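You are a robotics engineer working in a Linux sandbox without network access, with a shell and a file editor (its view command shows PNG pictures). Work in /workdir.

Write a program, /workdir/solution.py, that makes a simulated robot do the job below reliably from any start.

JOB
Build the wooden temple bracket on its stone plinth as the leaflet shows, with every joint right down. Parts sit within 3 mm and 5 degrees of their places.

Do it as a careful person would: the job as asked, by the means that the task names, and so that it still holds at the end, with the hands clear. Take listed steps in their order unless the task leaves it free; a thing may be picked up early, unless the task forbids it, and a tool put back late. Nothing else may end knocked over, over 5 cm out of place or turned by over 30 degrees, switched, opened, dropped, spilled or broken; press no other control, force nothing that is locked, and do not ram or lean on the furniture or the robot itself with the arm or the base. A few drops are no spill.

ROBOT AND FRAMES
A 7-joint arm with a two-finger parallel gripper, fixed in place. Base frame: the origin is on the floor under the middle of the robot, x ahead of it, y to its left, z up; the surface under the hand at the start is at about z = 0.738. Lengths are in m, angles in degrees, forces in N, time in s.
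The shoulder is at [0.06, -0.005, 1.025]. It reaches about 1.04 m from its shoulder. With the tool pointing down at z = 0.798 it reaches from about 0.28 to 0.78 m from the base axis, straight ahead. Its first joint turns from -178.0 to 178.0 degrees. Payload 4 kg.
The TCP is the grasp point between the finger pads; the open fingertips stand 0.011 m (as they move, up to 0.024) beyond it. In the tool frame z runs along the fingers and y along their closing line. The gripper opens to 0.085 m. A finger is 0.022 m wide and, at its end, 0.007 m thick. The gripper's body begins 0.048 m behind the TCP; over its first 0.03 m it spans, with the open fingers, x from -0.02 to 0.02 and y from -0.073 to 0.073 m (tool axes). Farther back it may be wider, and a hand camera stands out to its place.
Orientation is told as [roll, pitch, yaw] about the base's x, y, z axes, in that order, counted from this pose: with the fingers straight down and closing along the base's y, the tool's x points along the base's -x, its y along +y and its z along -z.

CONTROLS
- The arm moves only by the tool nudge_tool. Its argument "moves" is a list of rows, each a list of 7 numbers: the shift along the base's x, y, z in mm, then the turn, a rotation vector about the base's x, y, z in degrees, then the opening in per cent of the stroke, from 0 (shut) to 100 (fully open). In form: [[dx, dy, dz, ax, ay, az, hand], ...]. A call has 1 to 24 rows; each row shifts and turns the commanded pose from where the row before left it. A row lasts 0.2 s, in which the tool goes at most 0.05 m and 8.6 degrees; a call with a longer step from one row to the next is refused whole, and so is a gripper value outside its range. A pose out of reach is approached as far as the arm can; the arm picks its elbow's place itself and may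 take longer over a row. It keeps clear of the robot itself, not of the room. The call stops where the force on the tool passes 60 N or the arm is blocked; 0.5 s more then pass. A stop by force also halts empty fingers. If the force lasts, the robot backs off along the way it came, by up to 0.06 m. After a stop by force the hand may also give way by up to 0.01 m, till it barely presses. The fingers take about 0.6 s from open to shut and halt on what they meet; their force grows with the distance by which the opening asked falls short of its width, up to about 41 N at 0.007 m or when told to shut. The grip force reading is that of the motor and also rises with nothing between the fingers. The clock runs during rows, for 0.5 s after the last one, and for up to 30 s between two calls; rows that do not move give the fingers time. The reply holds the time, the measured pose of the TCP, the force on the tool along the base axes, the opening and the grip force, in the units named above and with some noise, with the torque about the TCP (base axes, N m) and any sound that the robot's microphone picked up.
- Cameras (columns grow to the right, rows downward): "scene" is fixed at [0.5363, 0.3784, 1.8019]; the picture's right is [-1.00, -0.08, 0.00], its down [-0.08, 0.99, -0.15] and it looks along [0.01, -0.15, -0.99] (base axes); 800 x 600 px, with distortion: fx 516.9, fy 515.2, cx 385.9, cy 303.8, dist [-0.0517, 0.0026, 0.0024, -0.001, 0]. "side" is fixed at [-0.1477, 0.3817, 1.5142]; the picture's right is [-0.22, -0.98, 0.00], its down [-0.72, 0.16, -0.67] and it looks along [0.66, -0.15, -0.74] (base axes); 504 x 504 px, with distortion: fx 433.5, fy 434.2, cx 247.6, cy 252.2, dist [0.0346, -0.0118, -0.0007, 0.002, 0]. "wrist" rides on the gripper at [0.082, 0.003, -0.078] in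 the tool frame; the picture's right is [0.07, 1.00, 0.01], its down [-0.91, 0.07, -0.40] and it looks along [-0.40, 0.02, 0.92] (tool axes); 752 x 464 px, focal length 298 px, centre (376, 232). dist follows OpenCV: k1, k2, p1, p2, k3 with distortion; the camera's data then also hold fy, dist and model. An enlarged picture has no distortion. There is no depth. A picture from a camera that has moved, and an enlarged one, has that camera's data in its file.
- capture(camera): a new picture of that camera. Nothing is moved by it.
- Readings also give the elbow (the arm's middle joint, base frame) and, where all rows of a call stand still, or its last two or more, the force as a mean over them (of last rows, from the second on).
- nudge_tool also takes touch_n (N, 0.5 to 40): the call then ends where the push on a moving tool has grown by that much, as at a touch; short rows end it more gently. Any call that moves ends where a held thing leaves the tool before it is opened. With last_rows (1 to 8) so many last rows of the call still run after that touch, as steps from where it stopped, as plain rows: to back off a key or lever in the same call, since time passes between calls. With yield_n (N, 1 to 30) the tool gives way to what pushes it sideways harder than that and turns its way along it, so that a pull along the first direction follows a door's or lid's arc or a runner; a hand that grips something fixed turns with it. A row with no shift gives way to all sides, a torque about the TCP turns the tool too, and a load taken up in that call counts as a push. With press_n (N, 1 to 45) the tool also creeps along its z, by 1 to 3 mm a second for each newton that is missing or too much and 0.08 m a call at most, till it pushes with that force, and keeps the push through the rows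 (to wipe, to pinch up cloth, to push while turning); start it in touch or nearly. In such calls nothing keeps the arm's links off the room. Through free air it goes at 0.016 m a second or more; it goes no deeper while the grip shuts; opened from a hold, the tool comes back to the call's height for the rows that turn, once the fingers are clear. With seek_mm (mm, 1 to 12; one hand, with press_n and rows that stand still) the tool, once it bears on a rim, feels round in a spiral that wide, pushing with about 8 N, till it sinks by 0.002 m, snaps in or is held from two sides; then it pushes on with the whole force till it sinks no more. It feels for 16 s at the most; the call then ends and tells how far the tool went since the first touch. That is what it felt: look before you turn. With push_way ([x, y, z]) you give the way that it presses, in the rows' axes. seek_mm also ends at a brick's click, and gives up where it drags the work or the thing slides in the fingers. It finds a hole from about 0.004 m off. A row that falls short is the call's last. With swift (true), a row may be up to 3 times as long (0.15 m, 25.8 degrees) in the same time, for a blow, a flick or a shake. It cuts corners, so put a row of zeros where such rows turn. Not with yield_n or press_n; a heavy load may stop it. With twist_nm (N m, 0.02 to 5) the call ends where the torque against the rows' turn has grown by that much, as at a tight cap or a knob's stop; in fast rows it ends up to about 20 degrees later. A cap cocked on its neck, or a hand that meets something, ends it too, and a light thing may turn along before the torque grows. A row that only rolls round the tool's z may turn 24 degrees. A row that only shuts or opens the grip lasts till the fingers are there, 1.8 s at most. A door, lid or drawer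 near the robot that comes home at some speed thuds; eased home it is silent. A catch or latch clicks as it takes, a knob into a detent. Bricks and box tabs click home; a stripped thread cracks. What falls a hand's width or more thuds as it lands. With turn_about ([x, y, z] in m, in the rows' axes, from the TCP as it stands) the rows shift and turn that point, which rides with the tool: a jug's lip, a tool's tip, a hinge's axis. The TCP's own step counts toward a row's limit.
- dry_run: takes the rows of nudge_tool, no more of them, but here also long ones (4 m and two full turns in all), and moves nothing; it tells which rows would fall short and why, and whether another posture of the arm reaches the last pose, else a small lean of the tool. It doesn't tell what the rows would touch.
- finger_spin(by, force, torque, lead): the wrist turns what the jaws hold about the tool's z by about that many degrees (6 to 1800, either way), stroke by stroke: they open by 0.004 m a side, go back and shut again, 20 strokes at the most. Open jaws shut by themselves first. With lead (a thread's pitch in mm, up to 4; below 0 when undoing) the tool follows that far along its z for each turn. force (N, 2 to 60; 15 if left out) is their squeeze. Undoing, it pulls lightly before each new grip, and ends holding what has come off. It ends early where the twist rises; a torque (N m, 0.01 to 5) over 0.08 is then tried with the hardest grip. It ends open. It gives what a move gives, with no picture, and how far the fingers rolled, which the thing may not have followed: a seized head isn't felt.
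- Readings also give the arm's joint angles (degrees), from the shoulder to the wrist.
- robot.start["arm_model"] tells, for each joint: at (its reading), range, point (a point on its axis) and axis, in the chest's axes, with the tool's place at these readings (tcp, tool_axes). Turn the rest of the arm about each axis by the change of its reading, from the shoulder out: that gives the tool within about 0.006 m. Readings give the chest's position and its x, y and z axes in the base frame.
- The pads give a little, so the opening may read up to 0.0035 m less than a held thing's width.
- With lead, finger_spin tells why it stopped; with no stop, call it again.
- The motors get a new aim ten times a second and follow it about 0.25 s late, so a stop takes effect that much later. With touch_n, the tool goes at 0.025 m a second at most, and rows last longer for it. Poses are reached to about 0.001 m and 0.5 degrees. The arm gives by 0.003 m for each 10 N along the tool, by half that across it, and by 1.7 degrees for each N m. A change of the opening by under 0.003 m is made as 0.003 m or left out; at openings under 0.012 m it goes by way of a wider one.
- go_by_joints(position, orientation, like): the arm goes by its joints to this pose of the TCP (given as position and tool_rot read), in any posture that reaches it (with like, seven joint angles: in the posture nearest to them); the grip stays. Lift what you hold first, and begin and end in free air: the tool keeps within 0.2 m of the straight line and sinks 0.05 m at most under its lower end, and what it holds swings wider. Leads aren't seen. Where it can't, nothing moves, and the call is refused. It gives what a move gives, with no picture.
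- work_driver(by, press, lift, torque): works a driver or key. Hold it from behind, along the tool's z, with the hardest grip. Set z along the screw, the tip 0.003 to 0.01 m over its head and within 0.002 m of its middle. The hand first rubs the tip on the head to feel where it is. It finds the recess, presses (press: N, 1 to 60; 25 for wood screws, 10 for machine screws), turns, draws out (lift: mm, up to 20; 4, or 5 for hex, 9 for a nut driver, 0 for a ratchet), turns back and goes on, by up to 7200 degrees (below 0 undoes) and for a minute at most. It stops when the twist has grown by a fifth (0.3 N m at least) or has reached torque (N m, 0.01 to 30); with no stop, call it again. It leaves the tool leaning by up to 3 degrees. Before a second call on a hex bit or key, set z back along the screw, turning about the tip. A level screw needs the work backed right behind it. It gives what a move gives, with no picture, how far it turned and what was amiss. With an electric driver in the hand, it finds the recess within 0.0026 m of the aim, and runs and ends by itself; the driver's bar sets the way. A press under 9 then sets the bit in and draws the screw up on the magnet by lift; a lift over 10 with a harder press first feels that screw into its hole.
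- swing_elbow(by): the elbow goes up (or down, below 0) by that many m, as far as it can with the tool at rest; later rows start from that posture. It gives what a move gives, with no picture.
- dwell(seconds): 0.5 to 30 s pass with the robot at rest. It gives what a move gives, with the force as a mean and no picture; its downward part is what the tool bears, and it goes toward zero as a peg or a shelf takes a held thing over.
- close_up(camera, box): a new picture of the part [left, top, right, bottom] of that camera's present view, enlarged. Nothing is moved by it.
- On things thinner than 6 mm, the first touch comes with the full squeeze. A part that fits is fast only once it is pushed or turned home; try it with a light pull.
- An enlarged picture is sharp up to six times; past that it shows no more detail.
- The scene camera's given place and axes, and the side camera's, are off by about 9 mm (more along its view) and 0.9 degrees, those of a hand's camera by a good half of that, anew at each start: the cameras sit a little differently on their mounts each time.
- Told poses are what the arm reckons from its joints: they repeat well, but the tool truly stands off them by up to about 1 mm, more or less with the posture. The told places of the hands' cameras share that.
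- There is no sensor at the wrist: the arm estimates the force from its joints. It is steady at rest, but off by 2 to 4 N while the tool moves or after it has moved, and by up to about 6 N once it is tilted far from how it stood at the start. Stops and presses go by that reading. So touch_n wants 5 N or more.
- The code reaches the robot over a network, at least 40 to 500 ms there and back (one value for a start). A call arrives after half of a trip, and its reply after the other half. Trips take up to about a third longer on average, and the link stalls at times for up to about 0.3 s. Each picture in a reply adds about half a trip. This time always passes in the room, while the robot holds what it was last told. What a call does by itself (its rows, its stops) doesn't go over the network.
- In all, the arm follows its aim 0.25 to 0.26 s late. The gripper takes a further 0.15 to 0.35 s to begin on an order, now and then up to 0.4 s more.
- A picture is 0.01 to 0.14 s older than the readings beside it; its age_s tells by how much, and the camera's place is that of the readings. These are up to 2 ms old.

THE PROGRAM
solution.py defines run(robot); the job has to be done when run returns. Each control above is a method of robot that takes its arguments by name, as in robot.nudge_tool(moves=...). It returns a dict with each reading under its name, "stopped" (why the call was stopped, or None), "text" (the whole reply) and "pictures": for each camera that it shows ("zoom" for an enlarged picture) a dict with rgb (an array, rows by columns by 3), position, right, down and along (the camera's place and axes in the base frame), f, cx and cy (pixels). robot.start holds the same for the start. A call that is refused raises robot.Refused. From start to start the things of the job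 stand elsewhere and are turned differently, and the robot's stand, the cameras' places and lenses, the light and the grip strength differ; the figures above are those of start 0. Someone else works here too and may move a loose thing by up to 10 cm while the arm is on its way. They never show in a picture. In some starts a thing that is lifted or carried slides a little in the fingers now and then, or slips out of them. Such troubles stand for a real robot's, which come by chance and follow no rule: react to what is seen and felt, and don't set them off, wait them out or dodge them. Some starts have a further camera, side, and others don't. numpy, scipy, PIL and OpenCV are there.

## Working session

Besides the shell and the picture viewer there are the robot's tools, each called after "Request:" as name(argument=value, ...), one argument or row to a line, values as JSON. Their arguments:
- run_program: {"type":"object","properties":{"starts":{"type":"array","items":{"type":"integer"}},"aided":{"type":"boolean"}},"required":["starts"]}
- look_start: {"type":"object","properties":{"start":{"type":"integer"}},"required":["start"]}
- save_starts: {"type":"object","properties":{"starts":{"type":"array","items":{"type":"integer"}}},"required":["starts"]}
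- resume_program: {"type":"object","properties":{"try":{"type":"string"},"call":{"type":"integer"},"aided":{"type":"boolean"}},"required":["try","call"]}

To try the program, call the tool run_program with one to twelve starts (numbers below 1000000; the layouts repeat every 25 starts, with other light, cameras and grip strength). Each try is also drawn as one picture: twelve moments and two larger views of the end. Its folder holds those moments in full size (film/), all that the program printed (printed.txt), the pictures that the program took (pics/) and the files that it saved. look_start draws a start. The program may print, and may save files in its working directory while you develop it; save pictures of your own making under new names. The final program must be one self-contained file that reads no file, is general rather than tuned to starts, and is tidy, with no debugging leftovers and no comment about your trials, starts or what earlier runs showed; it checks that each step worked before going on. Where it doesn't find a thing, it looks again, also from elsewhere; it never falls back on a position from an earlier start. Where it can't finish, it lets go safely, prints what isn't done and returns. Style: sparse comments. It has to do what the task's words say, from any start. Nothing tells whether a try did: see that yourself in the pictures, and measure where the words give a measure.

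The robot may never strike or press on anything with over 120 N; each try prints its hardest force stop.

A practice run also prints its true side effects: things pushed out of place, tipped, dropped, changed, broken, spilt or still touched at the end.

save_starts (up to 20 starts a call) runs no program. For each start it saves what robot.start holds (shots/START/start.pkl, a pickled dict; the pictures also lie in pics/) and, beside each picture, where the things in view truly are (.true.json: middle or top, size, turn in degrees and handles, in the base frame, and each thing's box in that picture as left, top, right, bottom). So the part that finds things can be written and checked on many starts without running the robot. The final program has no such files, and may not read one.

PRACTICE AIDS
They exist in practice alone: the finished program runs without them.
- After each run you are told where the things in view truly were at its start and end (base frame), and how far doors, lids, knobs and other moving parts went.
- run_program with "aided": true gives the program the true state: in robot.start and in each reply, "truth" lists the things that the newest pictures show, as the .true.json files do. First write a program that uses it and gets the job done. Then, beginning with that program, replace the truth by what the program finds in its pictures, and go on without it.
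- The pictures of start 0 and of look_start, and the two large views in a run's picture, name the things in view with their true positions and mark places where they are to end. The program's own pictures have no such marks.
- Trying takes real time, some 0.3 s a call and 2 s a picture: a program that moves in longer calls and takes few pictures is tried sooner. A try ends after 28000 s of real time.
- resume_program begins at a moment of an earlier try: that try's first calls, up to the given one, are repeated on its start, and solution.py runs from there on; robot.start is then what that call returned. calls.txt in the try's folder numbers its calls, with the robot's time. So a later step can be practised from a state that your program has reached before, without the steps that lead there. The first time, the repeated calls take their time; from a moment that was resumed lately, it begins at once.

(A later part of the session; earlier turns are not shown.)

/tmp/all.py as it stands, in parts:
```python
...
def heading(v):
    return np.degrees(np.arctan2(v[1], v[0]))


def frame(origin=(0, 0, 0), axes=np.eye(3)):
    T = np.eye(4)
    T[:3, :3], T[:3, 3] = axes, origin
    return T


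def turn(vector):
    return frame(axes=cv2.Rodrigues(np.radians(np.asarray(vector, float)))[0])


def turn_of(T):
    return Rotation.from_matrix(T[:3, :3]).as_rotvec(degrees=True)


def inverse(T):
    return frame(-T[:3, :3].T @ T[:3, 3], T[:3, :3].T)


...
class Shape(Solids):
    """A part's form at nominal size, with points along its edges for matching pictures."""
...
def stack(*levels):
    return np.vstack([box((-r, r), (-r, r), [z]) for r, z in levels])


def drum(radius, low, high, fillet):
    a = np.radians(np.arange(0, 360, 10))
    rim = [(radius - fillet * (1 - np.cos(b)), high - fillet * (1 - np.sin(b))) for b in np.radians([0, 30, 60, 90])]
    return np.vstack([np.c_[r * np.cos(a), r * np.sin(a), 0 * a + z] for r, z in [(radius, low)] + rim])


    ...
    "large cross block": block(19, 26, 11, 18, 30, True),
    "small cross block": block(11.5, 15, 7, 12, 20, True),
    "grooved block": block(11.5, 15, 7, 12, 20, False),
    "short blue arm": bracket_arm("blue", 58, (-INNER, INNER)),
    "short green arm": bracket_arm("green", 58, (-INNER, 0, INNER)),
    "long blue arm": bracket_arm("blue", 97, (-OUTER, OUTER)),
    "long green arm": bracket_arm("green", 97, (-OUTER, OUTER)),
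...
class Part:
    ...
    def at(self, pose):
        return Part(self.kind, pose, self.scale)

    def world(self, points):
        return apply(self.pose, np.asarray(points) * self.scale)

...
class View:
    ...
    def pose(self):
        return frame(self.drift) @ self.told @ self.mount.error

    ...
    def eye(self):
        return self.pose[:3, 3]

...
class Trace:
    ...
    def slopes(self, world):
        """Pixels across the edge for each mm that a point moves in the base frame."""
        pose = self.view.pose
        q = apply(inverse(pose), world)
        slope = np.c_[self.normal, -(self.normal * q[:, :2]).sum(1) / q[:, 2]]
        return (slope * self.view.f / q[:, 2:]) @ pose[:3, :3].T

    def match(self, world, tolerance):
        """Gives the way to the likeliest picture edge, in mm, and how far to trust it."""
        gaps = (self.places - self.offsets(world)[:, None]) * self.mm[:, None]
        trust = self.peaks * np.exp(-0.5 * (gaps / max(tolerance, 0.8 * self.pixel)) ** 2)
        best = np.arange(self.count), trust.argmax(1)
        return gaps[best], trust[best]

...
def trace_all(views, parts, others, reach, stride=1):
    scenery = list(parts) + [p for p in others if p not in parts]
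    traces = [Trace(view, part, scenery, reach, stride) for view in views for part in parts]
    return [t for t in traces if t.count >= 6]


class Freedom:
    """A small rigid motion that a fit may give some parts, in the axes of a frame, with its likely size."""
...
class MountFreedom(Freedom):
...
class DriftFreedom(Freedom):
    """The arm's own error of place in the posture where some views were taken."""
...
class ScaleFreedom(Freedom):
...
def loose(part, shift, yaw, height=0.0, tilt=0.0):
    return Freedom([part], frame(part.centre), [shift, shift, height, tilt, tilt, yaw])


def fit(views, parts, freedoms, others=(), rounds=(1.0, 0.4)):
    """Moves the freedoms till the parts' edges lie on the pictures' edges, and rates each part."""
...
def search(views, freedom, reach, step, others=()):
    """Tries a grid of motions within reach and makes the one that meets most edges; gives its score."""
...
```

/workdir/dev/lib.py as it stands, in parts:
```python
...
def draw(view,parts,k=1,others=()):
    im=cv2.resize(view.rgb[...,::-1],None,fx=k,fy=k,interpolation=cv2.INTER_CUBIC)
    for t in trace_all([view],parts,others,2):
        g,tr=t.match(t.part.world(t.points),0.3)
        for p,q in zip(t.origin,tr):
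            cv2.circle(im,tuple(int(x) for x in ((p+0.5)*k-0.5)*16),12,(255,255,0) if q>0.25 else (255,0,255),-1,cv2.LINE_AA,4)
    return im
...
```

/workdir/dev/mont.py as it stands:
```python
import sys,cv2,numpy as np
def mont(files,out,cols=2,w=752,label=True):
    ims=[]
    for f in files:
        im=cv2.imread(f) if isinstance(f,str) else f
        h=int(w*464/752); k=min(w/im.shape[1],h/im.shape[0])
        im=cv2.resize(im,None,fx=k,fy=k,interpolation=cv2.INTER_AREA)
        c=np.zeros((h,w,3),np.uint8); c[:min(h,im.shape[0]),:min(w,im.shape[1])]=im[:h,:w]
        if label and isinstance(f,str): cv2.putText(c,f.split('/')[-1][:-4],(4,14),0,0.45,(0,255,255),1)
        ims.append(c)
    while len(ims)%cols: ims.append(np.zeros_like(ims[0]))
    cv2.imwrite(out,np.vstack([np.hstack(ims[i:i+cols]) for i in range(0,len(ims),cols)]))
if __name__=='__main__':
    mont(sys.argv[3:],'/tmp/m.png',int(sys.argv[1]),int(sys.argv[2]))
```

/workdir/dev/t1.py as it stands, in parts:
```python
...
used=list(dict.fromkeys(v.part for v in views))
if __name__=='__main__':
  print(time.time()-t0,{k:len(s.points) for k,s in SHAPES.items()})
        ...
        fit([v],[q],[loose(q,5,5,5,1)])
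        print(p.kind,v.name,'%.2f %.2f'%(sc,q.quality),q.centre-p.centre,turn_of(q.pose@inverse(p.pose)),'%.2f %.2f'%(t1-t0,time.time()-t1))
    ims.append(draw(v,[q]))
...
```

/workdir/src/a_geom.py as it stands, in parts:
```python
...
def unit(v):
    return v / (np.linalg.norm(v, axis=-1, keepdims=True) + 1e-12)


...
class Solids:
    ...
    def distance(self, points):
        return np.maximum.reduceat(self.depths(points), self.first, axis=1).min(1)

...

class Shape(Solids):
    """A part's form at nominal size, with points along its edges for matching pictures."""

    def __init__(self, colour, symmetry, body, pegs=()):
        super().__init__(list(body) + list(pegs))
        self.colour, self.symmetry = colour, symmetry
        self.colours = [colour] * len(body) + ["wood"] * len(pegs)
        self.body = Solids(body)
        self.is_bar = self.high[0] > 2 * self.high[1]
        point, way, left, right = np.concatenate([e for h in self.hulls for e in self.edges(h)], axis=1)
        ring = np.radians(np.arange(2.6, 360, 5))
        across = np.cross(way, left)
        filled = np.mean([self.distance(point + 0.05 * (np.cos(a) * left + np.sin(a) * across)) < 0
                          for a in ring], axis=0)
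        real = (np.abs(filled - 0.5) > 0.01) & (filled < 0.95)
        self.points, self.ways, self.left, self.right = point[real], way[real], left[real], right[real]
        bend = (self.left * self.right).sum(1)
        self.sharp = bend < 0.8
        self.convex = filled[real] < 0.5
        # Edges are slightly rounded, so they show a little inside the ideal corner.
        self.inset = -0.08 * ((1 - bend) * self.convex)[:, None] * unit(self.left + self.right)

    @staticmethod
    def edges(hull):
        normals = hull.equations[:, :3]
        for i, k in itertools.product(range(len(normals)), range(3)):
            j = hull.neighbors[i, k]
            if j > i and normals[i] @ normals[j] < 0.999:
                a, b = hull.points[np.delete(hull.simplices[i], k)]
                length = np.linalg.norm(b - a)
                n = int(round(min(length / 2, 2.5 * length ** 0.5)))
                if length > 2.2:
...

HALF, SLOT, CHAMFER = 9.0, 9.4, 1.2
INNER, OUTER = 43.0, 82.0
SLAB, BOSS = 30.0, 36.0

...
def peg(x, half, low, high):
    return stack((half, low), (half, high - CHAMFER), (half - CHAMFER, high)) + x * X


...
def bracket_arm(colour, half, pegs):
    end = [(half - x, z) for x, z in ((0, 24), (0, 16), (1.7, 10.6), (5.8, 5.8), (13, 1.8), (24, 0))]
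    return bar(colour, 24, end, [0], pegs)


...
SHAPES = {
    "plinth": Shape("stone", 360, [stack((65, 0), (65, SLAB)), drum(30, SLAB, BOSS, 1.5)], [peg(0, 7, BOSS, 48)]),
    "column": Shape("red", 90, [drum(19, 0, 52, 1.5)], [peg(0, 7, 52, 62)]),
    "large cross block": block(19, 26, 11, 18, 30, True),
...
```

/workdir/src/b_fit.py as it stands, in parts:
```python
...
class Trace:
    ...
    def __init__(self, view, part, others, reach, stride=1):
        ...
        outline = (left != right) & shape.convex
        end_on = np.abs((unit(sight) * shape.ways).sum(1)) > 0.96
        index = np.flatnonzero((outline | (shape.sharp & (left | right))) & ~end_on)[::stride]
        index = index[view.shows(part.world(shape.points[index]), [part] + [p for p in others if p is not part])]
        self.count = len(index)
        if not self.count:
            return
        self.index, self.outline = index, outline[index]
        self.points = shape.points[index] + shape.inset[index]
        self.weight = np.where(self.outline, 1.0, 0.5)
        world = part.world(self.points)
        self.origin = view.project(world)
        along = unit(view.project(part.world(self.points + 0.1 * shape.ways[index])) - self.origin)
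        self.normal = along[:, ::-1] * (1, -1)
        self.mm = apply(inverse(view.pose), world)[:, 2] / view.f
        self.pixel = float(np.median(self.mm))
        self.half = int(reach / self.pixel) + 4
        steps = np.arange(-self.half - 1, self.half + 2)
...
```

View /tmp/m.png

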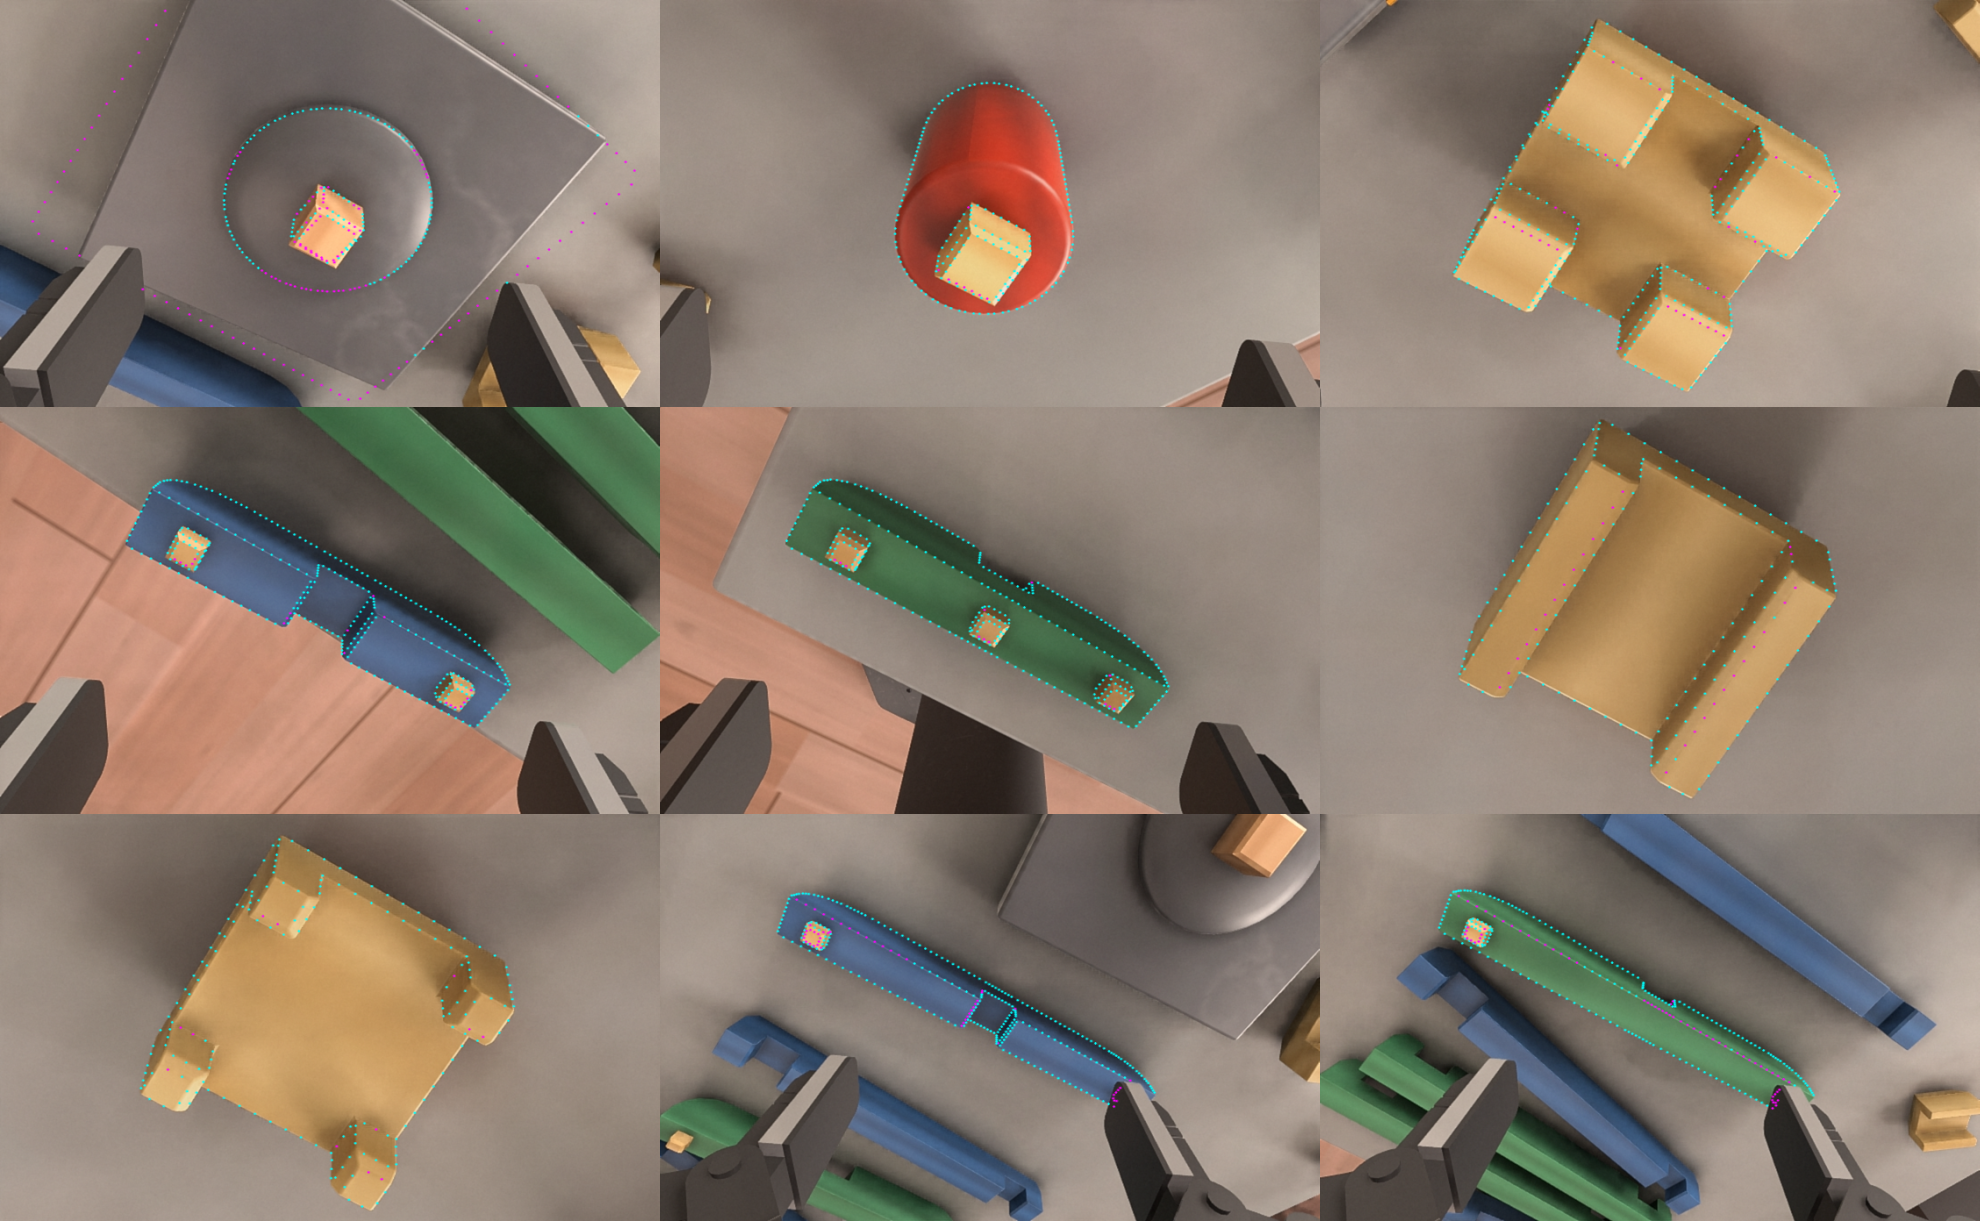

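```bash
cd /workdir; cat > dev/t2.py <<'EOF'
from t1 import *
import lib
m.error=inverse(he)@frame([0,0,-6.4])@he
def ba(used,views,dr=0.3):
    fr=[MountFreedom(m,[5,5,5,1,1,1]),Freedom(used,np.eye(4),[0,0,.05,0,0,0]),ScaleFreedom(used,.02)]+[loose(p,5,5,0.5,0.05) for p in used]+[DriftFreedom([v],dr) for v in views]
    fit(views,used,fr,parts,rounds=(1.5,0.8,0.4,0.3))
u=used[1:]; vs=[v for v in views if v.part in u]
for p in u: search([v for v in vs if v.part is p],loose(p,1,1),[5,5,0,0,0,3],1.5)
t0=time.time(); ba(u,vs); print(time.time()-t0)
print('mount',m.error[:3,3],turn_of(m.error),'scale %.4f'%u[0].scale,'drift',np.std([v.drift for v in vs],axis=0))
for p in u: print(p.kind,p.pose[:3,3],'%.2f %.2f'%(heading(p.pose[:,0]),p.quality))
def edges(p,vs):
    G={}
    for t in trace_all(vs,[p],parts,3):
        w=p.world(t.points); g,tr=t.match(w,0.5); S=(t.slopes(w)*t.mm[:,None])@p.pose[:3,:3]
        for i,k in enumerate(t.index):
            q=p.shape.points[k].copy(); d=p.shape.ways[k].copy(); s=S[i].copy()
            if p.kind in('column','plinth') and np.hypot(*q[:2])>12 and np.hypot(*q[:2])<40:
                R=turn(-heading(q)*Z)[:3,:3]; q=R@q; d=np.round(R@d); s=R@s; q=np.round(q*2)/2
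            sg=np.where(q<0,-1,1); q*=sg; d*=sg; s*=sg
            if p.shape.symmetry!=180 and q[0]<q[1] : q=q[[1,0,2]];d=d[[1,0,2]];s=s[[1,0,2]]
            d*=np.sign(d[np.abs(d).argmax()]); q0=q-d*(q@d) if np.abs(d).max()>0.999 else q-d*q[2]/d[2]
            if tr[i]>0.3: G.setdefault((tuple(np.round(d,2)+0.),tuple(np.round(q0,1)+0.)),[]).append((*s,g[i],tr[i]*(1 if t.outline[i] else 0.3)))
    for k in sorted(G):
        a=np.array(G[k])
        if a[:,4].sum()<7: continue
        w=a[:,4].copy()
        for _ in range(4):
            x=np.linalg.solve((a[:,:3].T*w)@a[:,:3]+0.3*np.eye(3),(a[:,:3].T*w)@a[:,3]); r=a[:,3]-a[:,:3]@x; w=a[:,4]/(1+(r/0.15)**2)
        if np.abs(x).max()>0.07: print('   ',np.array(k[0]),np.array(k[1]),len(a),'d',x,'res %.2f'%np.median(np.abs(r)))
if __name__=='__main__':
    for p in u:
        if p.kind in('short green arm','long blue arm','small cross block'): continue
        print(p.kind); edges(p,[v for v in vs if v.part is p])
    P=used[0]; pv=[v for v in views if v.part is P]
    for nm,mk,rng in [('slab',lambda a,b:Shape('stone',360,[stack((a,0),(a,b))]),[(a,b) for a in (64.5,65) for b in np.arange(18,34,.5)]),('boss',lambda a,b:Shape('stone',360,[drum(a,b-4,b,1.0)]),[(a,b) for a in np.arange(28,33,.5) for b in np.arange(24,36,.5)])]:
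        res=[]
        for a,b in rng:
            q=P.at(P.pose); q.shape=mk(a,b); res.append((round(search(pv,loose(q,1,1),[.6,.6,0,0,0,0.5],0.3),3),a,b))
        print(nm,np.array(sorted(res)[::-1][:4]))
    mont([draw(v,[P]) for v in pv[:4]],'/tmp/m.png',2,752)
EOF
python3 dev/t2.py
```

```text
1.8900768756866455
mount [-0.01  1.9  -5.68] [ 0.21  0.24 -0.26] scale 0.9954 drift [0.43 0.46 0.82]
column [ 696.22 -145.38  740.91] 66.21 0.99
large cross block [516.34 121.26 741.59] 79.89 0.94
short blue arm [263.15 556.66 740.18] -134.09 0.94
short green arm [159.79 390.18 741.15] 130.64 0.98
grooved block [310.93 252.89 740.26] -72.79 0.84
small cross block [662.37  25.07 741.24] -102.74 0.96
long blue arm [528.96 308.07 742.21] 56.99 0.74
long green arm [408.99 417.31 740.88] 49.69 0.92
blue beam [449.63 363.52 741.15] 47.88 0.94
green beam [323.21 499.29 740.45] 36.88 0.94
column
    [0. 0. 1.] [7. 7. 0.] 47 d [0.14 0.13 0.  ] res 0.03
    [0. 1. 0.] [ 5.8  0.  62. ] 96 d [0.02 0.   0.16] res 0.07
    [0. 1. 0.] [ 7.   0.  60.8] 105 d [ 0.12 -0.    0.2 ] res 0.03
    [0. 1. 0.] [18.5  0.  51. ] 124 d [ 0.04 -0.01 -0.23] res 0.03
    [0. 1. 0.] [19.  0.  0.] 120 d [ 0.07 -0.01  0.55] res 0.02
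large cross block
    [1. 0. 0.] [ 0.   9.4 18. ] 116 d [-0.   -0.14 -0.07] res 0.15
    [1. 0. 0.] [ 0.   9.4 28.8] 251 d [-0.   -0.1  -0.07] res 0.03
short blue arm
    [0. 0. 1.] [9.4 9.  0. ] 73 d [ 0.01 -0.08 -0.  ] res 0.04
    [0. 0. 1.] [47.  4.  0.] 28 d [ 0.13  0.1  -0.  ] res 0.05
    [0. 1. 0.] [ 9.4  0.  12. ] 45 d [-0.18  0.   -0.05] res 0.13
    [0. 1. 0.] [ 9.4  0.  22.8] 101 d [-0.13 -0.   -0.11] res 0.03
    [0. 1. 0.] [10.6  0.  24. ] 76 d [-0.13 -0.   -0.02] res 0.04
    [0. 1. 0.] [39.   0.  28.8] 48 d [-0.07  0.    0.  ] res 0.03
    [0. 1. 0.] [47.   0.  28.8] 48 d [ 0.15 -0.   -0.01] res 0.05
    [0. 1. 0.] [58.  0. 24.] 108 d [ 0.09  0.   -0.29] res 0.04
    [0.3  0.   0.95] [53.  9.  0.] 36 d [-0.23 -0.03  0.07] res 0.05
    [0.65 0.   0.76] [47.2  9.   0. ] 36 d [-0.17 -0.03  0.15] res 0.05
    [0.87 0.   0.49] [41.8  9.   0. ] 48 d [-0.06  0.03  0.12] res 0.03
    [0.99 0.   0.16] [34.  9.  0.] 72 d [-0.01  0.04  0.08] res 0.03
    [1. 0. 0.] [ 0.   2.8 30. ] 68 d [-0.    0.03  0.11] res 0.07
    [1. 0. 0.] [ 0.   4.  28.8] 93 d [0.   0.11 0.08] res 0.05
    [1. 0. 0.] [0. 9. 0.] 215 d [0.   0.07 0.38] res 0.03
    [1. 0. 0.] [ 0.  9. 12.] 107 d [-0.    0.05 -0.22] res 0.03
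    [1. 0. 0.] [ 0.  9. 24.] 402 d [-0.    0.01 -0.1 ] res 0.06
grooved block
    [1. 0. 0.] [ 0.   9.4 18.8] 112 d [ 0.   -0.08  0.04] res 0.02
    [1. 0. 0.] [ 0. 15. 20.] 112 d [ 0.    0.04 -0.09] res 0.01
long green arm
    [0. 0. 1.] [9.4 9.  0. ] 35 d [-0.07 -0.07  0.  ] res 0.15
    [0. 0. 1.] [86.  4.  0.] 10 d [ 0.14  0.13 -0.  ] res 0.06
    [0. 1. 0.] [78.   0.  28.8] 40 d [-0.08  0.    0.05] res 0.08
    [0. 1. 0.] [86.   0.  28.8] 32 d [ 0.09 -0.    0.13] res 0.05
    [0. 1. 0.] [97.  0. 24.] 73 d [-0.   -0.   -0.15] res 0.07
    [0.3  0.   0.95] [92.  9.  0.] 33 d [-0.02 -0.09  0.01] res 0.09
    [0.65 0.   0.76] [86.2  9.   0. ] 36 d [-0.07 -0.02  0.06] res 0.07
    [1. 0. 0.] [ 0.   4.  28.8] 61 d [ 0.    0.14 -0.02] res 0.06
    [1. 0. 0.] [0. 9. 0.] 202 d [0.   0.05 0.18] res 0.12
    [1. 0. 0.] [ 0.  9. 24.] 467 d [-0.    0.07 -0.18] res 0.06
blue beam
    [0. 0. 1.] [72.6  9.   0. ] 24 d [-0.01 -0.19  0.  ] res 0.08
    [0. 0. 1.] [91.4  9.   0. ] 60 d [-0.05 -0.12  0.  ] res 0.13
    [0. 0. 1.] [106.   9.   0.] 70 d [-0.11  0.05 -0.  ] res 0.05
    [0. 1. 0.] [71.4  0.  20. ] 88 d [ 0.06 -0.    0.35] res 0.15
    [0. 1. 0.] [72.6  0.  18.8] 106 d [ 0.06 -0.    0.28] res 0.08
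    [0. 1. 0.] [91.4  0.  10. ] 82 d [-0.19  0.    0.24] res 0.11
    [0. 1. 0.] [91.4  0.  18.8] 85 d [-0.11 -0.    0.1 ] res 0.05
    [0. 1. 0.] [92.6  0.  20. ] 70 d [-0.1  -0.    0.21] res 0.04
    [0.62 0.   0.78] [102.   9.   0.] 33 d [-0.16 -0.03  0.13] res 0.07
    [1. 0. 0.] [0. 9. 0.] 307 d [0.   0.07 0.3 ] res 0.06
    [1. 0. 0.] [ 0.  9. 10.] 170 d [ 0.    0.06 -0.32] res 0.07
    [1. 0. 0.] [ 0.  9. 20.] 329 d [ 0.    0.09 -0.25] res 0.09
green beam
    [0. 0. 1.] [72.6  9.   0. ] 32 d [-0.08  0.08 -0.  ] res 0.05
    [0. 1. 0.] [91.4  0.   1.2] 14 d [-0.09 -0.   -0.02] res 0.06
    [0.62 0.   0.78] [102.   9.   0.] 33 d [-0.12 -0.04  0.1 ] res 0.06
    [1. 0. 0.] [0. 9. 0.] 199 d [0.   0.03 0.21] res 0.05
    [1. 0. 0.] [ 0.  9. 10.] 107 d [0.   0.02 0.12] res 0.04
    [1. 0. 0.] [ 0.  9. 20.] 583 d [ 0.    0.1  -0.14] res 0.05
slab [[ 0.44 64.5  25.  ]
 [ 0.42 64.5  24.5 ]
 [ 0.42 65.   24.  ]
 [ 0.4  65.   24.5 ]]
boss [[ 0.24 32.5  32.5 ]
 [ 0.23 32.5  32.  ]
 [ 0.21 32.5  31.5 ]
 [ 0.18 32.   33.  ]]
```

View /tmp/m.png

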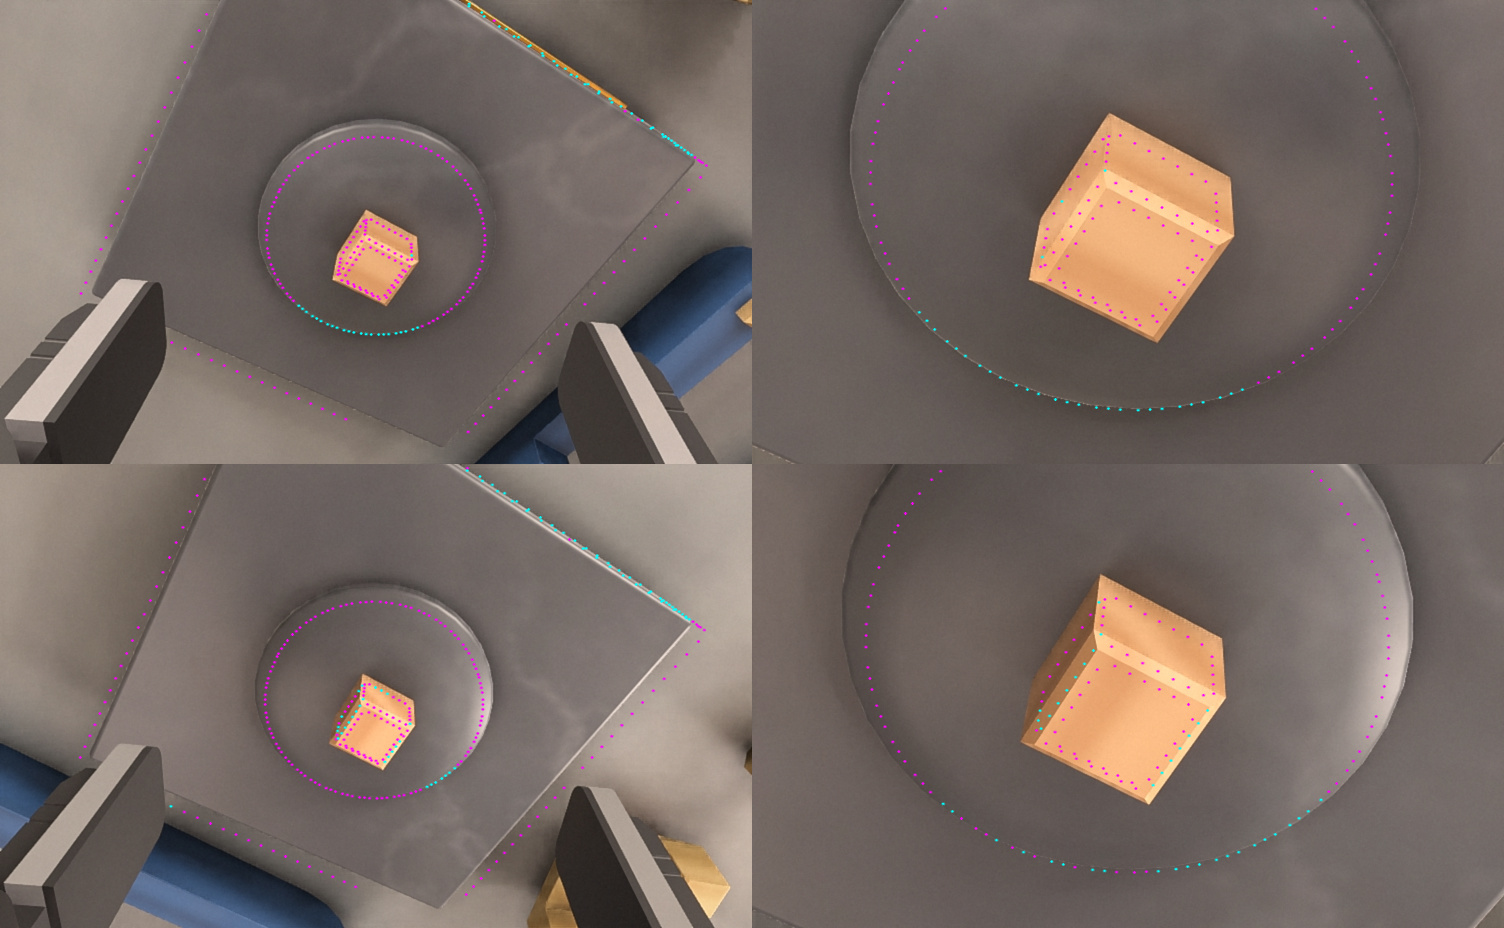

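```bash
cd /workdir; python3 - <<'EOF'
import re
s=open('src/a_geom.py').read()
s=s.replace("9.0, 9.4, 1.2","9.0, 9.3, 1.2").replace("SLAB, BOSS = 30.0, 36.0","SLAB, BOSS = 25.0, 32.0")
s=s.replace('''[stack((65, 0), (65, SLAB)), drum(30, SLAB, BOSS, 1.5)], [peg(0, 7, BOSS, 48)])''','''[stack((64.8, 0.2), (64.8, SLAB - 0.2)), drum(33, SLAB - 0.2, BOSS, 1.5)],
                    [peg(0, 8, BOSS, 48)])''')
s=s.replace('''        self.inset = -0.08 * ((1 - bend) * self.convex)[:, None] * unit(self.left + self.right)''','''        rounded = self.convex & (self.body.distance(self.points) < 0.01)
        self.inset = -0.1 * ((1 - bend) * rounded)[:, None] * unit(self.left + self.right)''')
open('src/a_geom.py','w').write(s)
s=open('dev/t2.py').read()
s=s.replace("t0=time.time(); ba(u,vs)","t0=time.time(); ba(u,vs,0.01);ba(u,vs,0.01); print([round(p.quality,2) for p in u],u[0].scale); ba(u,vs,0.1,(0.5,0.3))").replace("def ba(used,views,dr=0.3)","def ba(used,views,dr=0.3,rounds=(1.5,0.8,0.4,0.3))").replace("rounds=(1.5,0.8,0.4,0.3))\nu","rounds=rounds)\nu")
s=s.replace("u=used[1:]","u=used").replace("np.arange(28,33,.5) for b in np.arange(24,36,.5)","np.arange(31,36,.5) for b in np.arange(28,36,.5)")
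s=s.replace("for p in u: print(p.kind","for v in vs[:16]: print(v.name,v.drift,end=';')\nfor p in u: print(p.kind").replace(">0.07",">0.09")
open('dev/t2.py','w').write(s)
EOF
python3 dev/t2.py
```

```text
[0.74, 0.99, 0.94, 0.94, 0.95, 0.8, 0.97, 0.73, 0.9, 0.94, 0.95] 0.9987469008275206
5.697287082672119
mount [-0.02  2.23 -6.56] [ 0.23  0.23 -0.3 ] scale 0.9980 drift [0.23 0.22 0.32]
004 [-0.1  -0.06  0.49];005 [-0.02  0.49 -0.18];007 [-0.26  0.07  0.3 ];008 [-0.53  0.16 -0.04];011 [ 0.02 -0.03 -0.04];012 [-0.1  -0.21 -0.13];014 [-0.06  0.12  0.22];015 [ 0.42  0.01 -0.51];021 [-0.11 -0.12 -0.03];023 [-0.01  0.06  0.09];026 [ 0.14 -0.15 -0.12];028 [-0.02  0.21  0.07];052 [ 0.3  -0.45  0.22];054 [ 0.26 -0.02 -0.03];057 [ 0.13 -0.12  0.32];059 [ 0.05 -0.2   0.12];plinth [604.64 215.28 742.19] -28.50 0.75
column [ 696.21 -145.38  741.42] 66.17 0.99
large cross block [516.58 121.31 741.79] 79.92 0.94
short blue arm [262.99 556.65 741.06] -134.06 0.94
short green arm [159.78 389.95 741.92] 130.67 0.98
grooved block [309.9  254.02 741.56] -72.72 0.80
small cross block [662.39  25.05 741.96] -102.70 0.97
long blue arm [528.9  308.11 741.92] 57.34 0.73
long green arm [409.19 417.13 741.61] 49.72 0.94
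blue beam [449.94 363.19 741.81] 47.92 0.94
green beam [323.21 499.22 741.33] 36.92 0.95
plinth
    [0. 0. 1.] [33.  0.  0.] 29 d [ 0.16  0.02 -0.  ] res 0.08
    [0. 1. 0.] [ 6.8  0.  48. ] 215 d [0.02 0.   0.11] res 0.06
    [0. 1. 0.] [ 8.  0. 32.] 82 d [-0.31  0.    0.16] res 0.09
    [0. 1. 0.] [32.5  0.  31. ] 360 d [ 0.48 -0.02 -0.76] res 0.07
    [0. 1. 0.] [33.  0. 25.] 125 d [-0.11 -0.01  0.2 ] res 0.22
    [0. 1. 0.] [33.   0.  30.5] 82 d [ 0.19 -0.01  0.06] res 0.15
column
    [0. 1. 0.] [ 5.8  0.  62. ] 96 d [0.01 0.   0.15] res 0.06
    [0. 1. 0.] [ 7.   0.  60.8] 106 d [ 0.1 -0.   0.2] res 0.02
    [0. 1. 0.] [18.5  0.  51. ] 124 d [ 0.04 -0.01 -0.23] res 0.03
    [0. 1. 0.] [19.  0.  0.] 120 d [ 0.07 -0.    0.53] res 0.02
large cross block
    [1. 0. 0.] [ 0.   9.3 18. ] 118 d [ 0.   -0.1  -0.04] res 0.15
    [1. 0. 0.] [ 0.  10.5 30. ] 186 d [-0.    0.12  0.01] res 0.04
short blue arm
    [0. 1. 0.] [ 9.3  0.  12. ] 46 d [-0.1  -0.   -0.04] res 0.12
    [0. 1. 0.] [47.   0.  28.8] 48 d [ 0.11  0.   -0.02] res 0.04
    [0. 1. 0.] [58.  0. 24.] 108 d [ 0.11 -0.   -0.3 ] res 0.04
    [0.3  0.   0.95] [53.  9.  0.] 36 d [-0.21 -0.03  0.06] res 0.05
    [0.65 0.   0.76] [47.2  9.   0. ] 36 d [-0.17 -0.01  0.14] res 0.05
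    [0.87 0.   0.49] [41.8  9.   0. ] 48 d [-0.06  0.05  0.12] res 0.03
    [0.99 0.   0.16] [34.  9.  0.] 72 d [-0.02  0.08  0.11] res 0.03
    [1. 0. 0.] [ 0.   2.8 30. ] 68 d [0.   0.03 0.13] res 0.08
    [1. 0. 0.] [ 0.   4.  28.8] 92 d [0.  0.1 0.1] res 0.04
    [1. 0. 0.] [0. 9. 0.] 216 d [-0.    0.11  0.41] res 0.03
    [1. 0. 0.] [ 0.  9. 12.] 107 d [ 0.    0.07 -0.2 ] res 0.03
grooved block
long green arm
    [0. 1. 0.] [86.   0.  28.8] 32 d [ 0.07 -0.    0.1 ] res 0.04
    [0. 1. 0.] [97.  0. 24.] 72 d [ 0.02  0.   -0.21] res 0.05
    [1. 0. 0.] [ 0.   4.  28.8] 56 d [ 0.    0.11 -0.02] res 0.05
    [1. 0. 0.] [0. 9. 0.] 202 d [-0.    0.07  0.22] res 0.12
    [1. 0. 0.] [ 0.  9. 24.] 460 d [ 0.    0.1  -0.19] res 0.07
blue beam
    [0. 0. 1.] [72.7  9.   0. ] 24 d [ 0.02 -0.24 -0.  ] res 0.07
    [0. 0. 1.] [91.3  9.   0. ] 58 d [-0.01 -0.23 -0.  ] res 0.13
    [0. 0. 1.] [106.   9.   0.] 67 d [-0.14  0.03 -0.  ] res 0.07
    [0. 1. 0.] [71.5  0.  20. ] 86 d [0.04 0.   0.38] res 0.10
    [0. 1. 0.] [72.7  0.  18.8] 105 d [0.03 0.   0.26] res 0.04
    [0. 1. 0.] [91.3  0.  10. ] 82 d [-0.12 -0.    0.21] res 0.11
    [0. 1. 0.] [91.3  0.  18.8] 80 d [-0.04  0.    0.12] res 0.03
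    [0. 1. 0.] [92.5  0.  20. ] 57 d [-0.03  0.    0.17] res 0.02
    [0.62 0.   0.78] [102.   9.   0.] 33 d [-0.17 -0.04  0.14] res 0.09
    [1. 0. 0.] [0. 9. 0.] 306 d [0.   0.06 0.29] res 0.06
    [1. 0. 0.] [ 0.  9. 10.] 166 d [ 0.    0.06 -0.26] res 0.05
    [1. 0. 0.] [ 0.  9. 20.] 322 d [-0.    0.1  -0.25] res 0.09
green beam
    [0. 0. 1.] [72.7  9.   0. ] 32 d [-0.11  0.04 -0.  ] res 0.07
    [0. 1. 0.] [91.3  0.   1.2] 14 d [ 0.01  0.   -0.1 ] res 0.07
    [0.62 0.   0.78] [102.   9.   0.] 33 d [-0.11 -0.06  0.09] res 0.06
    [1. 0. 0.] [0. 9. 0.] 199 d [-0.    0.04  0.22] res 0.05
    [1. 0. 0.] [ 0.  9. 10.] 106 d [0.   0.03 0.11] res 0.04
    [1. 0. 0.] [ 0.  9. 20.] 576 d [-0.    0.11 -0.14] res 0.05
slab [[ 0.49 65.   24.5 ]
 [ 0.44 65.   23.5 ]
 [ 0.44 64.5  24.5 ]
 [ 0.43 65.   24.  ]]
boss [[ 0.44 34.   30.  ]
 [ 0.38 33.5  31.  ]
 [ 0.38 33.   31.5 ]
 [ 0.36 33.5  30.5 ]]
```

```bash
cd /workdir; python3 - <<'EOF'
import re
s=open('src/a_geom.py').read()
s=s.replace("SLAB, BOSS = 25.0, 32.0","SLAB, BOSS = 24.0, 30.0")
s=s.replace('''[stack((64.8, 0.2), (64.8, SLAB - 0.2)), drum(33, SLAB - 0.2, BOSS, 1.5)],
                    [peg(0, 8, BOSS, 48)])''','''[stack((65, 0), (65, SLAB)), drum(34, SLAB, BOSS, 1.5)], [peg(0, 8, BOSS, 48)])''')
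a=s.index("        # Edges are slightly"); b=s.index("    @staticmethod\n    def edges")
s=s[:a]+'''        bevelled = self.convex & self.sharp & (self.body.distance(self.points) < 0.01)
        bevel = (BEVELS[colour] * (1 - bend) * bevelled)[:, None]
        self.left_lip = bevel * unit(bend[:, None] * self.left - self.right)
        self.right_lip = bevel * unit(bend[:, None] * self.right - self.left)

'''+s[b:]
s=s.replace('''class Shape(Solids):''','''BEVELS = {"stone": 0.8, "red": 0.6, "wood": 0.2, "blue": 0.35, "green": 0.35}


class Shape(Solids):''')
s=s.replace("(1.7, 10.6), (5.8, 5.8), (13, 1.8)","(1.9, 10.7), (5.9, 5.9), (13, 1.85)").replace("drum(19, 0, 52, 1.5)","drum(19, 0, 52, 1.8)")
open('src/a_geom.py','w').write(s)
s=open('src/b_fit.py').read()
s=s.replace('''        self.points = shape.points[index] + shape.inset[index]
''','''        # A bevelled edge shows its farther lip as the outline where the bevel itself is in sight.
        on_left = ((sight * (shape.left + shape.right)).sum(1) > 0) != left
        share = np.where(outline, on_left, 0.5)[:, None]
        self.points = (shape.points + share * shape.left_lip + (1 - share) * shape.right_lip)[index]
''')
open('src/b_fit.py','w').write(s)
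s=open('dev/t2.py').read()
s=s.replace("[DriftFreedom([v],dr) for v in views]","[DriftFreedom(list(g),dr) for k,g in itertools.groupby(views,lambda v:tuple(np.round(v.tool[:2,0],1))+(v.part.kind,))]")
s=s.replace("for v in vs[:16]: print(v.name,v.drift,end=';')\n","")
s=s[:s.index("    P=used[0]")]+'''    for p in u:
        print(p.kind)
        for v in vs:
            if v.part is p:
                q=p.at(p.pose); v.drift=np.zeros(3); fit([v],[q],[loose(q,3,2,3,.3)],parts,rounds=(1.5,1,.5,.3)); print(' ',v.name,q.centre-p.centre,'%.2f'%q.quality,end='')
        print()
'''
open('dev/t2.py','w').write(s)
EOF
python3 dev/t2.py
```

```text
[0.76, 0.99, 0.94, 0.94, 0.96, 0.8, 0.97, 0.72, 0.89, 0.94, 0.94] 0.9987560799719021
5.262358903884888
mount [-0.11  2.14 -6.41] [ 0.22  0.26 -0.28] scale 0.9983 drift [0.24 0.21 0.46]
plinth [604.72 215.35 742.44] -28.55 0.78
column [ 696.22 -145.38  741.48] 66.13 0.99
large cross block [516.56 121.31 741.79] 79.93 0.94
short blue arm [263.12 556.59 740.68] -134.08 0.94
short green arm [159.73 389.85 741.88] 130.65 0.98
grooved block [309.9  254.04 741.25] -72.71 0.80
small cross block [662.39  25.06 741.68] -102.68 0.97
long blue arm [528.81 308.21 741.66] 57.32 0.72
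long green arm [409.11 417.24 741.33] 49.66 0.90
blue beam [449.84 363.28 741.5 ] 47.91 0.94
green beam [323.36 499.22 741.04] 36.91 0.94
plinth
    [0. 0. 1.] [65. 65.  0.] 48 d [-0.24 -0.2   0.  ] res 0.14
    [0. 1. 0.] [ 6.8  0.  48. ] 220 d [ 0.12  0.   -0.01] res 0.11
    [0. 1. 0.] [ 8.   0.  46.8] 254 d [ 0.07 -0.   -0.32] res 0.06
    [0. 1. 0.] [33.5  0.  29. ] 355 d [-0.1   0.03  0.23] res 0.05
    [0. 1. 0.] [34.  0. 24.] 117 d [-0.09 -0.01  0.28] res 0.11
column
    [0. 1. 0.] [ 7.   0.  60.8] 106 d [0.08 0.   0.12] res 0.02
    [0. 1. 0.] [18.5  0.  51. ] 124 d [ 0.04 -0.01 -0.16] res 0.02
    [0. 1. 0.] [19.  0.  0.] 120 d [ 0.02 -0.    0.19] res 0.01
large cross block
    [1. 0. 0.] [ 0.   9.3 18. ] 119 d [-0.   -0.1  -0.04] res 0.15
    [1. 0. 0.] [ 0.  10.5 30. ] 186 d [ 0.    0.12 -0.  ] res 0.03
short blue arm
    [0. 1. 0.] [ 9.3  0.  12. ] 45 d [-0.13  0.   -0.05] res 0.11
    [0. 1. 0.] [ 9.3  0.  22.8] 99 d [-0.07 -0.   -0.12] res 0.03
    [0. 1. 0.] [39.   0.  28.8] 48 d [-0.1   0.   -0.06] res 0.02
    [0. 1. 0.] [47.   0.  28.8] 48 d [ 0.09  0.   -0.09] res 0.05
    [0. 1. 0.] [58.  0. 24.] 108 d [ 0.02  0.   -0.13] res 0.03
    [1. 0. 0.] [ 0.   2.8 30. ] 69 d [0.   0.03 0.11] res 0.05
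    [1. 0. 0.] [0. 9. 0.] 215 d [-0.    0.04  0.18] res 0.03
    [1. 0. 0.] [ 0.  9. 12.] 107 d [ 0.    0.12 -0.25] res 0.05
grooved block
long green arm
    [0. 0. 1.] [78.  4.  0.] 22 d [-0.1 -0.  -0. ] res 0.14
    [0. 0. 1.] [86.  4.  0.] 9 d [ 0.1  -0.06 -0.  ] res 0.08
    [0. 1. 0.] [78.  0. 24.] 40 d [ 0.04 -0.   -0.1 ] res 0.11
    [0. 1. 0.] [78.   0.  28.8] 38 d [-0.11 -0.   -0.01] res 0.09
    [0. 1. 0.] [97.  0. 24.] 72 d [-0.01 -0.   -0.17] res 0.08
    [1. 0. 0.] [ 0.   4.  28.8] 59 d [-0.    0.12  0.02] res 0.10
    [1. 0. 0.] [ 0.  9. 24.] 463 d [-0.    0.1  -0.14] res 0.07
blue beam
    [0. 0. 1.] [72.7  9.   0. ] 24 d [ 0.06 -0.17 -0.  ] res 0.07
    [0. 0. 1.] [91.3  9.   0. ] 58 d [-0.08 -0.17  0.  ] res 0.12
    [0. 1. 0.] [71.5  0.  20. ] 87 d [0.1  0.   0.37] res 0.12
    [0. 1. 0.] [72.7  0.  18.8] 103 d [ 0.01 -0.    0.22] res 0.09
    [0. 1. 0.] [91.3  0.  10. ] 80 d [-0.07 -0.    0.22] res 0.12
    [0. 1. 0.] [91.3  0.  18.8] 81 d [-0.05 -0.    0.17] res 0.06
    [0. 1. 0.] [92.5  0.  20. ] 66 d [0.   0.   0.11] res 0.09
    [0. 1. 0.] [106.   0.  20.] 67 d [ 0.1   0.   -0.11] res 0.07
    [0.62 0.   0.78] [102.   9.   0.] 33 d [-0.19 -0.02  0.15] res 0.07
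    [1. 0. 0.] [0. 9. 0.] 307 d [0.   0.07 0.28] res 0.06
    [1. 0. 0.] [ 0.  9. 10.] 162 d [-0.    0.1  -0.24] res 0.09
    [1. 0. 0.] [ 0.  9. 20.] 328 d [-0.    0.13 -0.23] res 0.10
green beam
    [0. 0. 1.] [106.   9.   0.] 81 d [ 0.08 -0.1   0.  ] res 0.07
    [0. 1. 0.] [91.3  0.   1.2] 14 d [-0.03 -0.   -0.11] res 0.10
    [0. 1. 0.] [106.   0.  20.] 72 d [ 0.04 -0.   -0.17] res 0.06
    [1. 0. 0.] [ 0.  9. 20.] 575 d [ 0.    0.15 -0.19] res 0.07
plinth
  004 [ 0.17 -0.06 -0.51] 0.83  005 [ 0.07  0.01 -0.54] 0.92  007 [ 0.07 -0.25 -1.07] 0.91  008 [ 0.08 -0.17 -0.75] 0.97  011 [-0.08  0.17 -0.25] 0.90  012 [ 0.    0.03 -0.21] 0.96  014 [-0.12 -0.1  -0.14] 0.95  015 [-0.11  0.04 -0.08] 0.97
column
  021 [0.01 0.11 0.02] 1.00  023 [ 0.02 -0.21  0.06] 0.98  026 [-0.1   0.19  0.03] 0.99  028 [ 0.01 -0.11 -0.1 ] 1.00
large cross block
  052 [-0.22  0.45 -0.52] 0.98  054 [-0.28  0.1  -0.34] 0.96  057 [-0.17  0.11 -0.64] 0.95  059 [-0.01  0.11 -0.43] 0.98
short blue arm
  082 [-0.68  0.18  0.82] 0.94  083 [-0.63  0.13  1.15] 0.99  085 [-0.37 -0.    0.73] 0.98  086 [-0.44 -0.02  0.82] 0.99  088 [-0.39  0.37  1.19] 0.97  089 [-0.51  0.23  1.22] 0.98  092 [-0.38  0.1   1.23] 0.95  093 [-0.32  0.12  1.08] 0.99
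short green arm
  112 [ 0.34  0.21 -0.5 ] 0.99  113 [ 0.26  0.25 -0.48] 1.00  116 [ 0.34  0.24 -0.56] 0.99  117 [ 0.43  0.17 -0.41] 1.00  119 [ 0.33  0.01 -0.4 ] 0.99  120 [ 0.09 -0.    0.5 ] 0.99  122 [ 0.52  0.26 -0.49] 0.99  123 [ 0.28  0.21 -0.1 ] 1.00
grooved block
  143 [-0.15 -0.12  0.28] 0.95  145 [-0.01  0.13  0.02] 0.96  147 [ 0.02 -0.02  0.4 ] 0.95  149 [-0.15 -0.23  0.18] 0.96
small cross block
  171 [-0.05  0.13  0.12] 0.95  173 [ 0.01  0.09 -0.2 ] 0.97  176 [ 0.09 -0.07 -0.  ] 0.97  178 [-0.09 -0.1   0.07] 0.98
long blue arm
  199 [ 0.24 -0.02 -0.23] 0.93  200 [0.41 0.14 1.16] 1.00  202 [ 0.24 -0.05 -0.7 ] 0.93  203 [ 0.47 -0.73  0.96] 1.00  205 [ 0.37  0.17 -0.14] 0.95  206 [0.04 0.06 1.26] 1.00  208 [ 0.03 -0.34  0.07] 0.98  209 [-0.03  0.46  1.41] 1.00
long green arm
  228 [-0.09  0.08 -0.29] 0.95  229 [-0.31  0.32 -0.34] 1.00  231 [ 0.    0.48 -0.12] 0.95  232 [-0.01  0.24  0.3 ] 1.00  234 [-0.3   0.53  0.42] 0.98  235 [-0.33  0.44  1.2 ] 1.00  237 [-0.1   0.08  0.17] 0.98  238 [-0.27  0.84  1.96] 1.00
blue beam
  256 [ 0.17 -0.27 -0.2 ] 0.88  257 [ 0.01 -0.07  0.61] 0.99  260 [-0.1  -0.28 -0.08] 0.91  261 [-0.23 -0.19 -0.06] 1.00  263 [-0.04 -0.26  0.26] 0.92  264 [ 0.03 -0.34  0.53] 1.00  266 [-0.13 -0.44  0.04] 0.97  267 [ 0.08 -0.05  0.77] 1.00
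green beam
  285 [0.55 0.06 1.41] 0.97  286 [-0.04  0.11  0.62] 1.00  288 [-0.17 -0.1   0.71] 0.99  289 [ 0.08 -0.16  1.2 ] 1.00  291 [-0.53 -0.12  1.52] 0.98  292 [ 0.03 -0.03  0.68] 1.00  295 [-0.19 -0.09  0.81] 0.99  296 [-0.08 -0.26  0.99] 1.00
```

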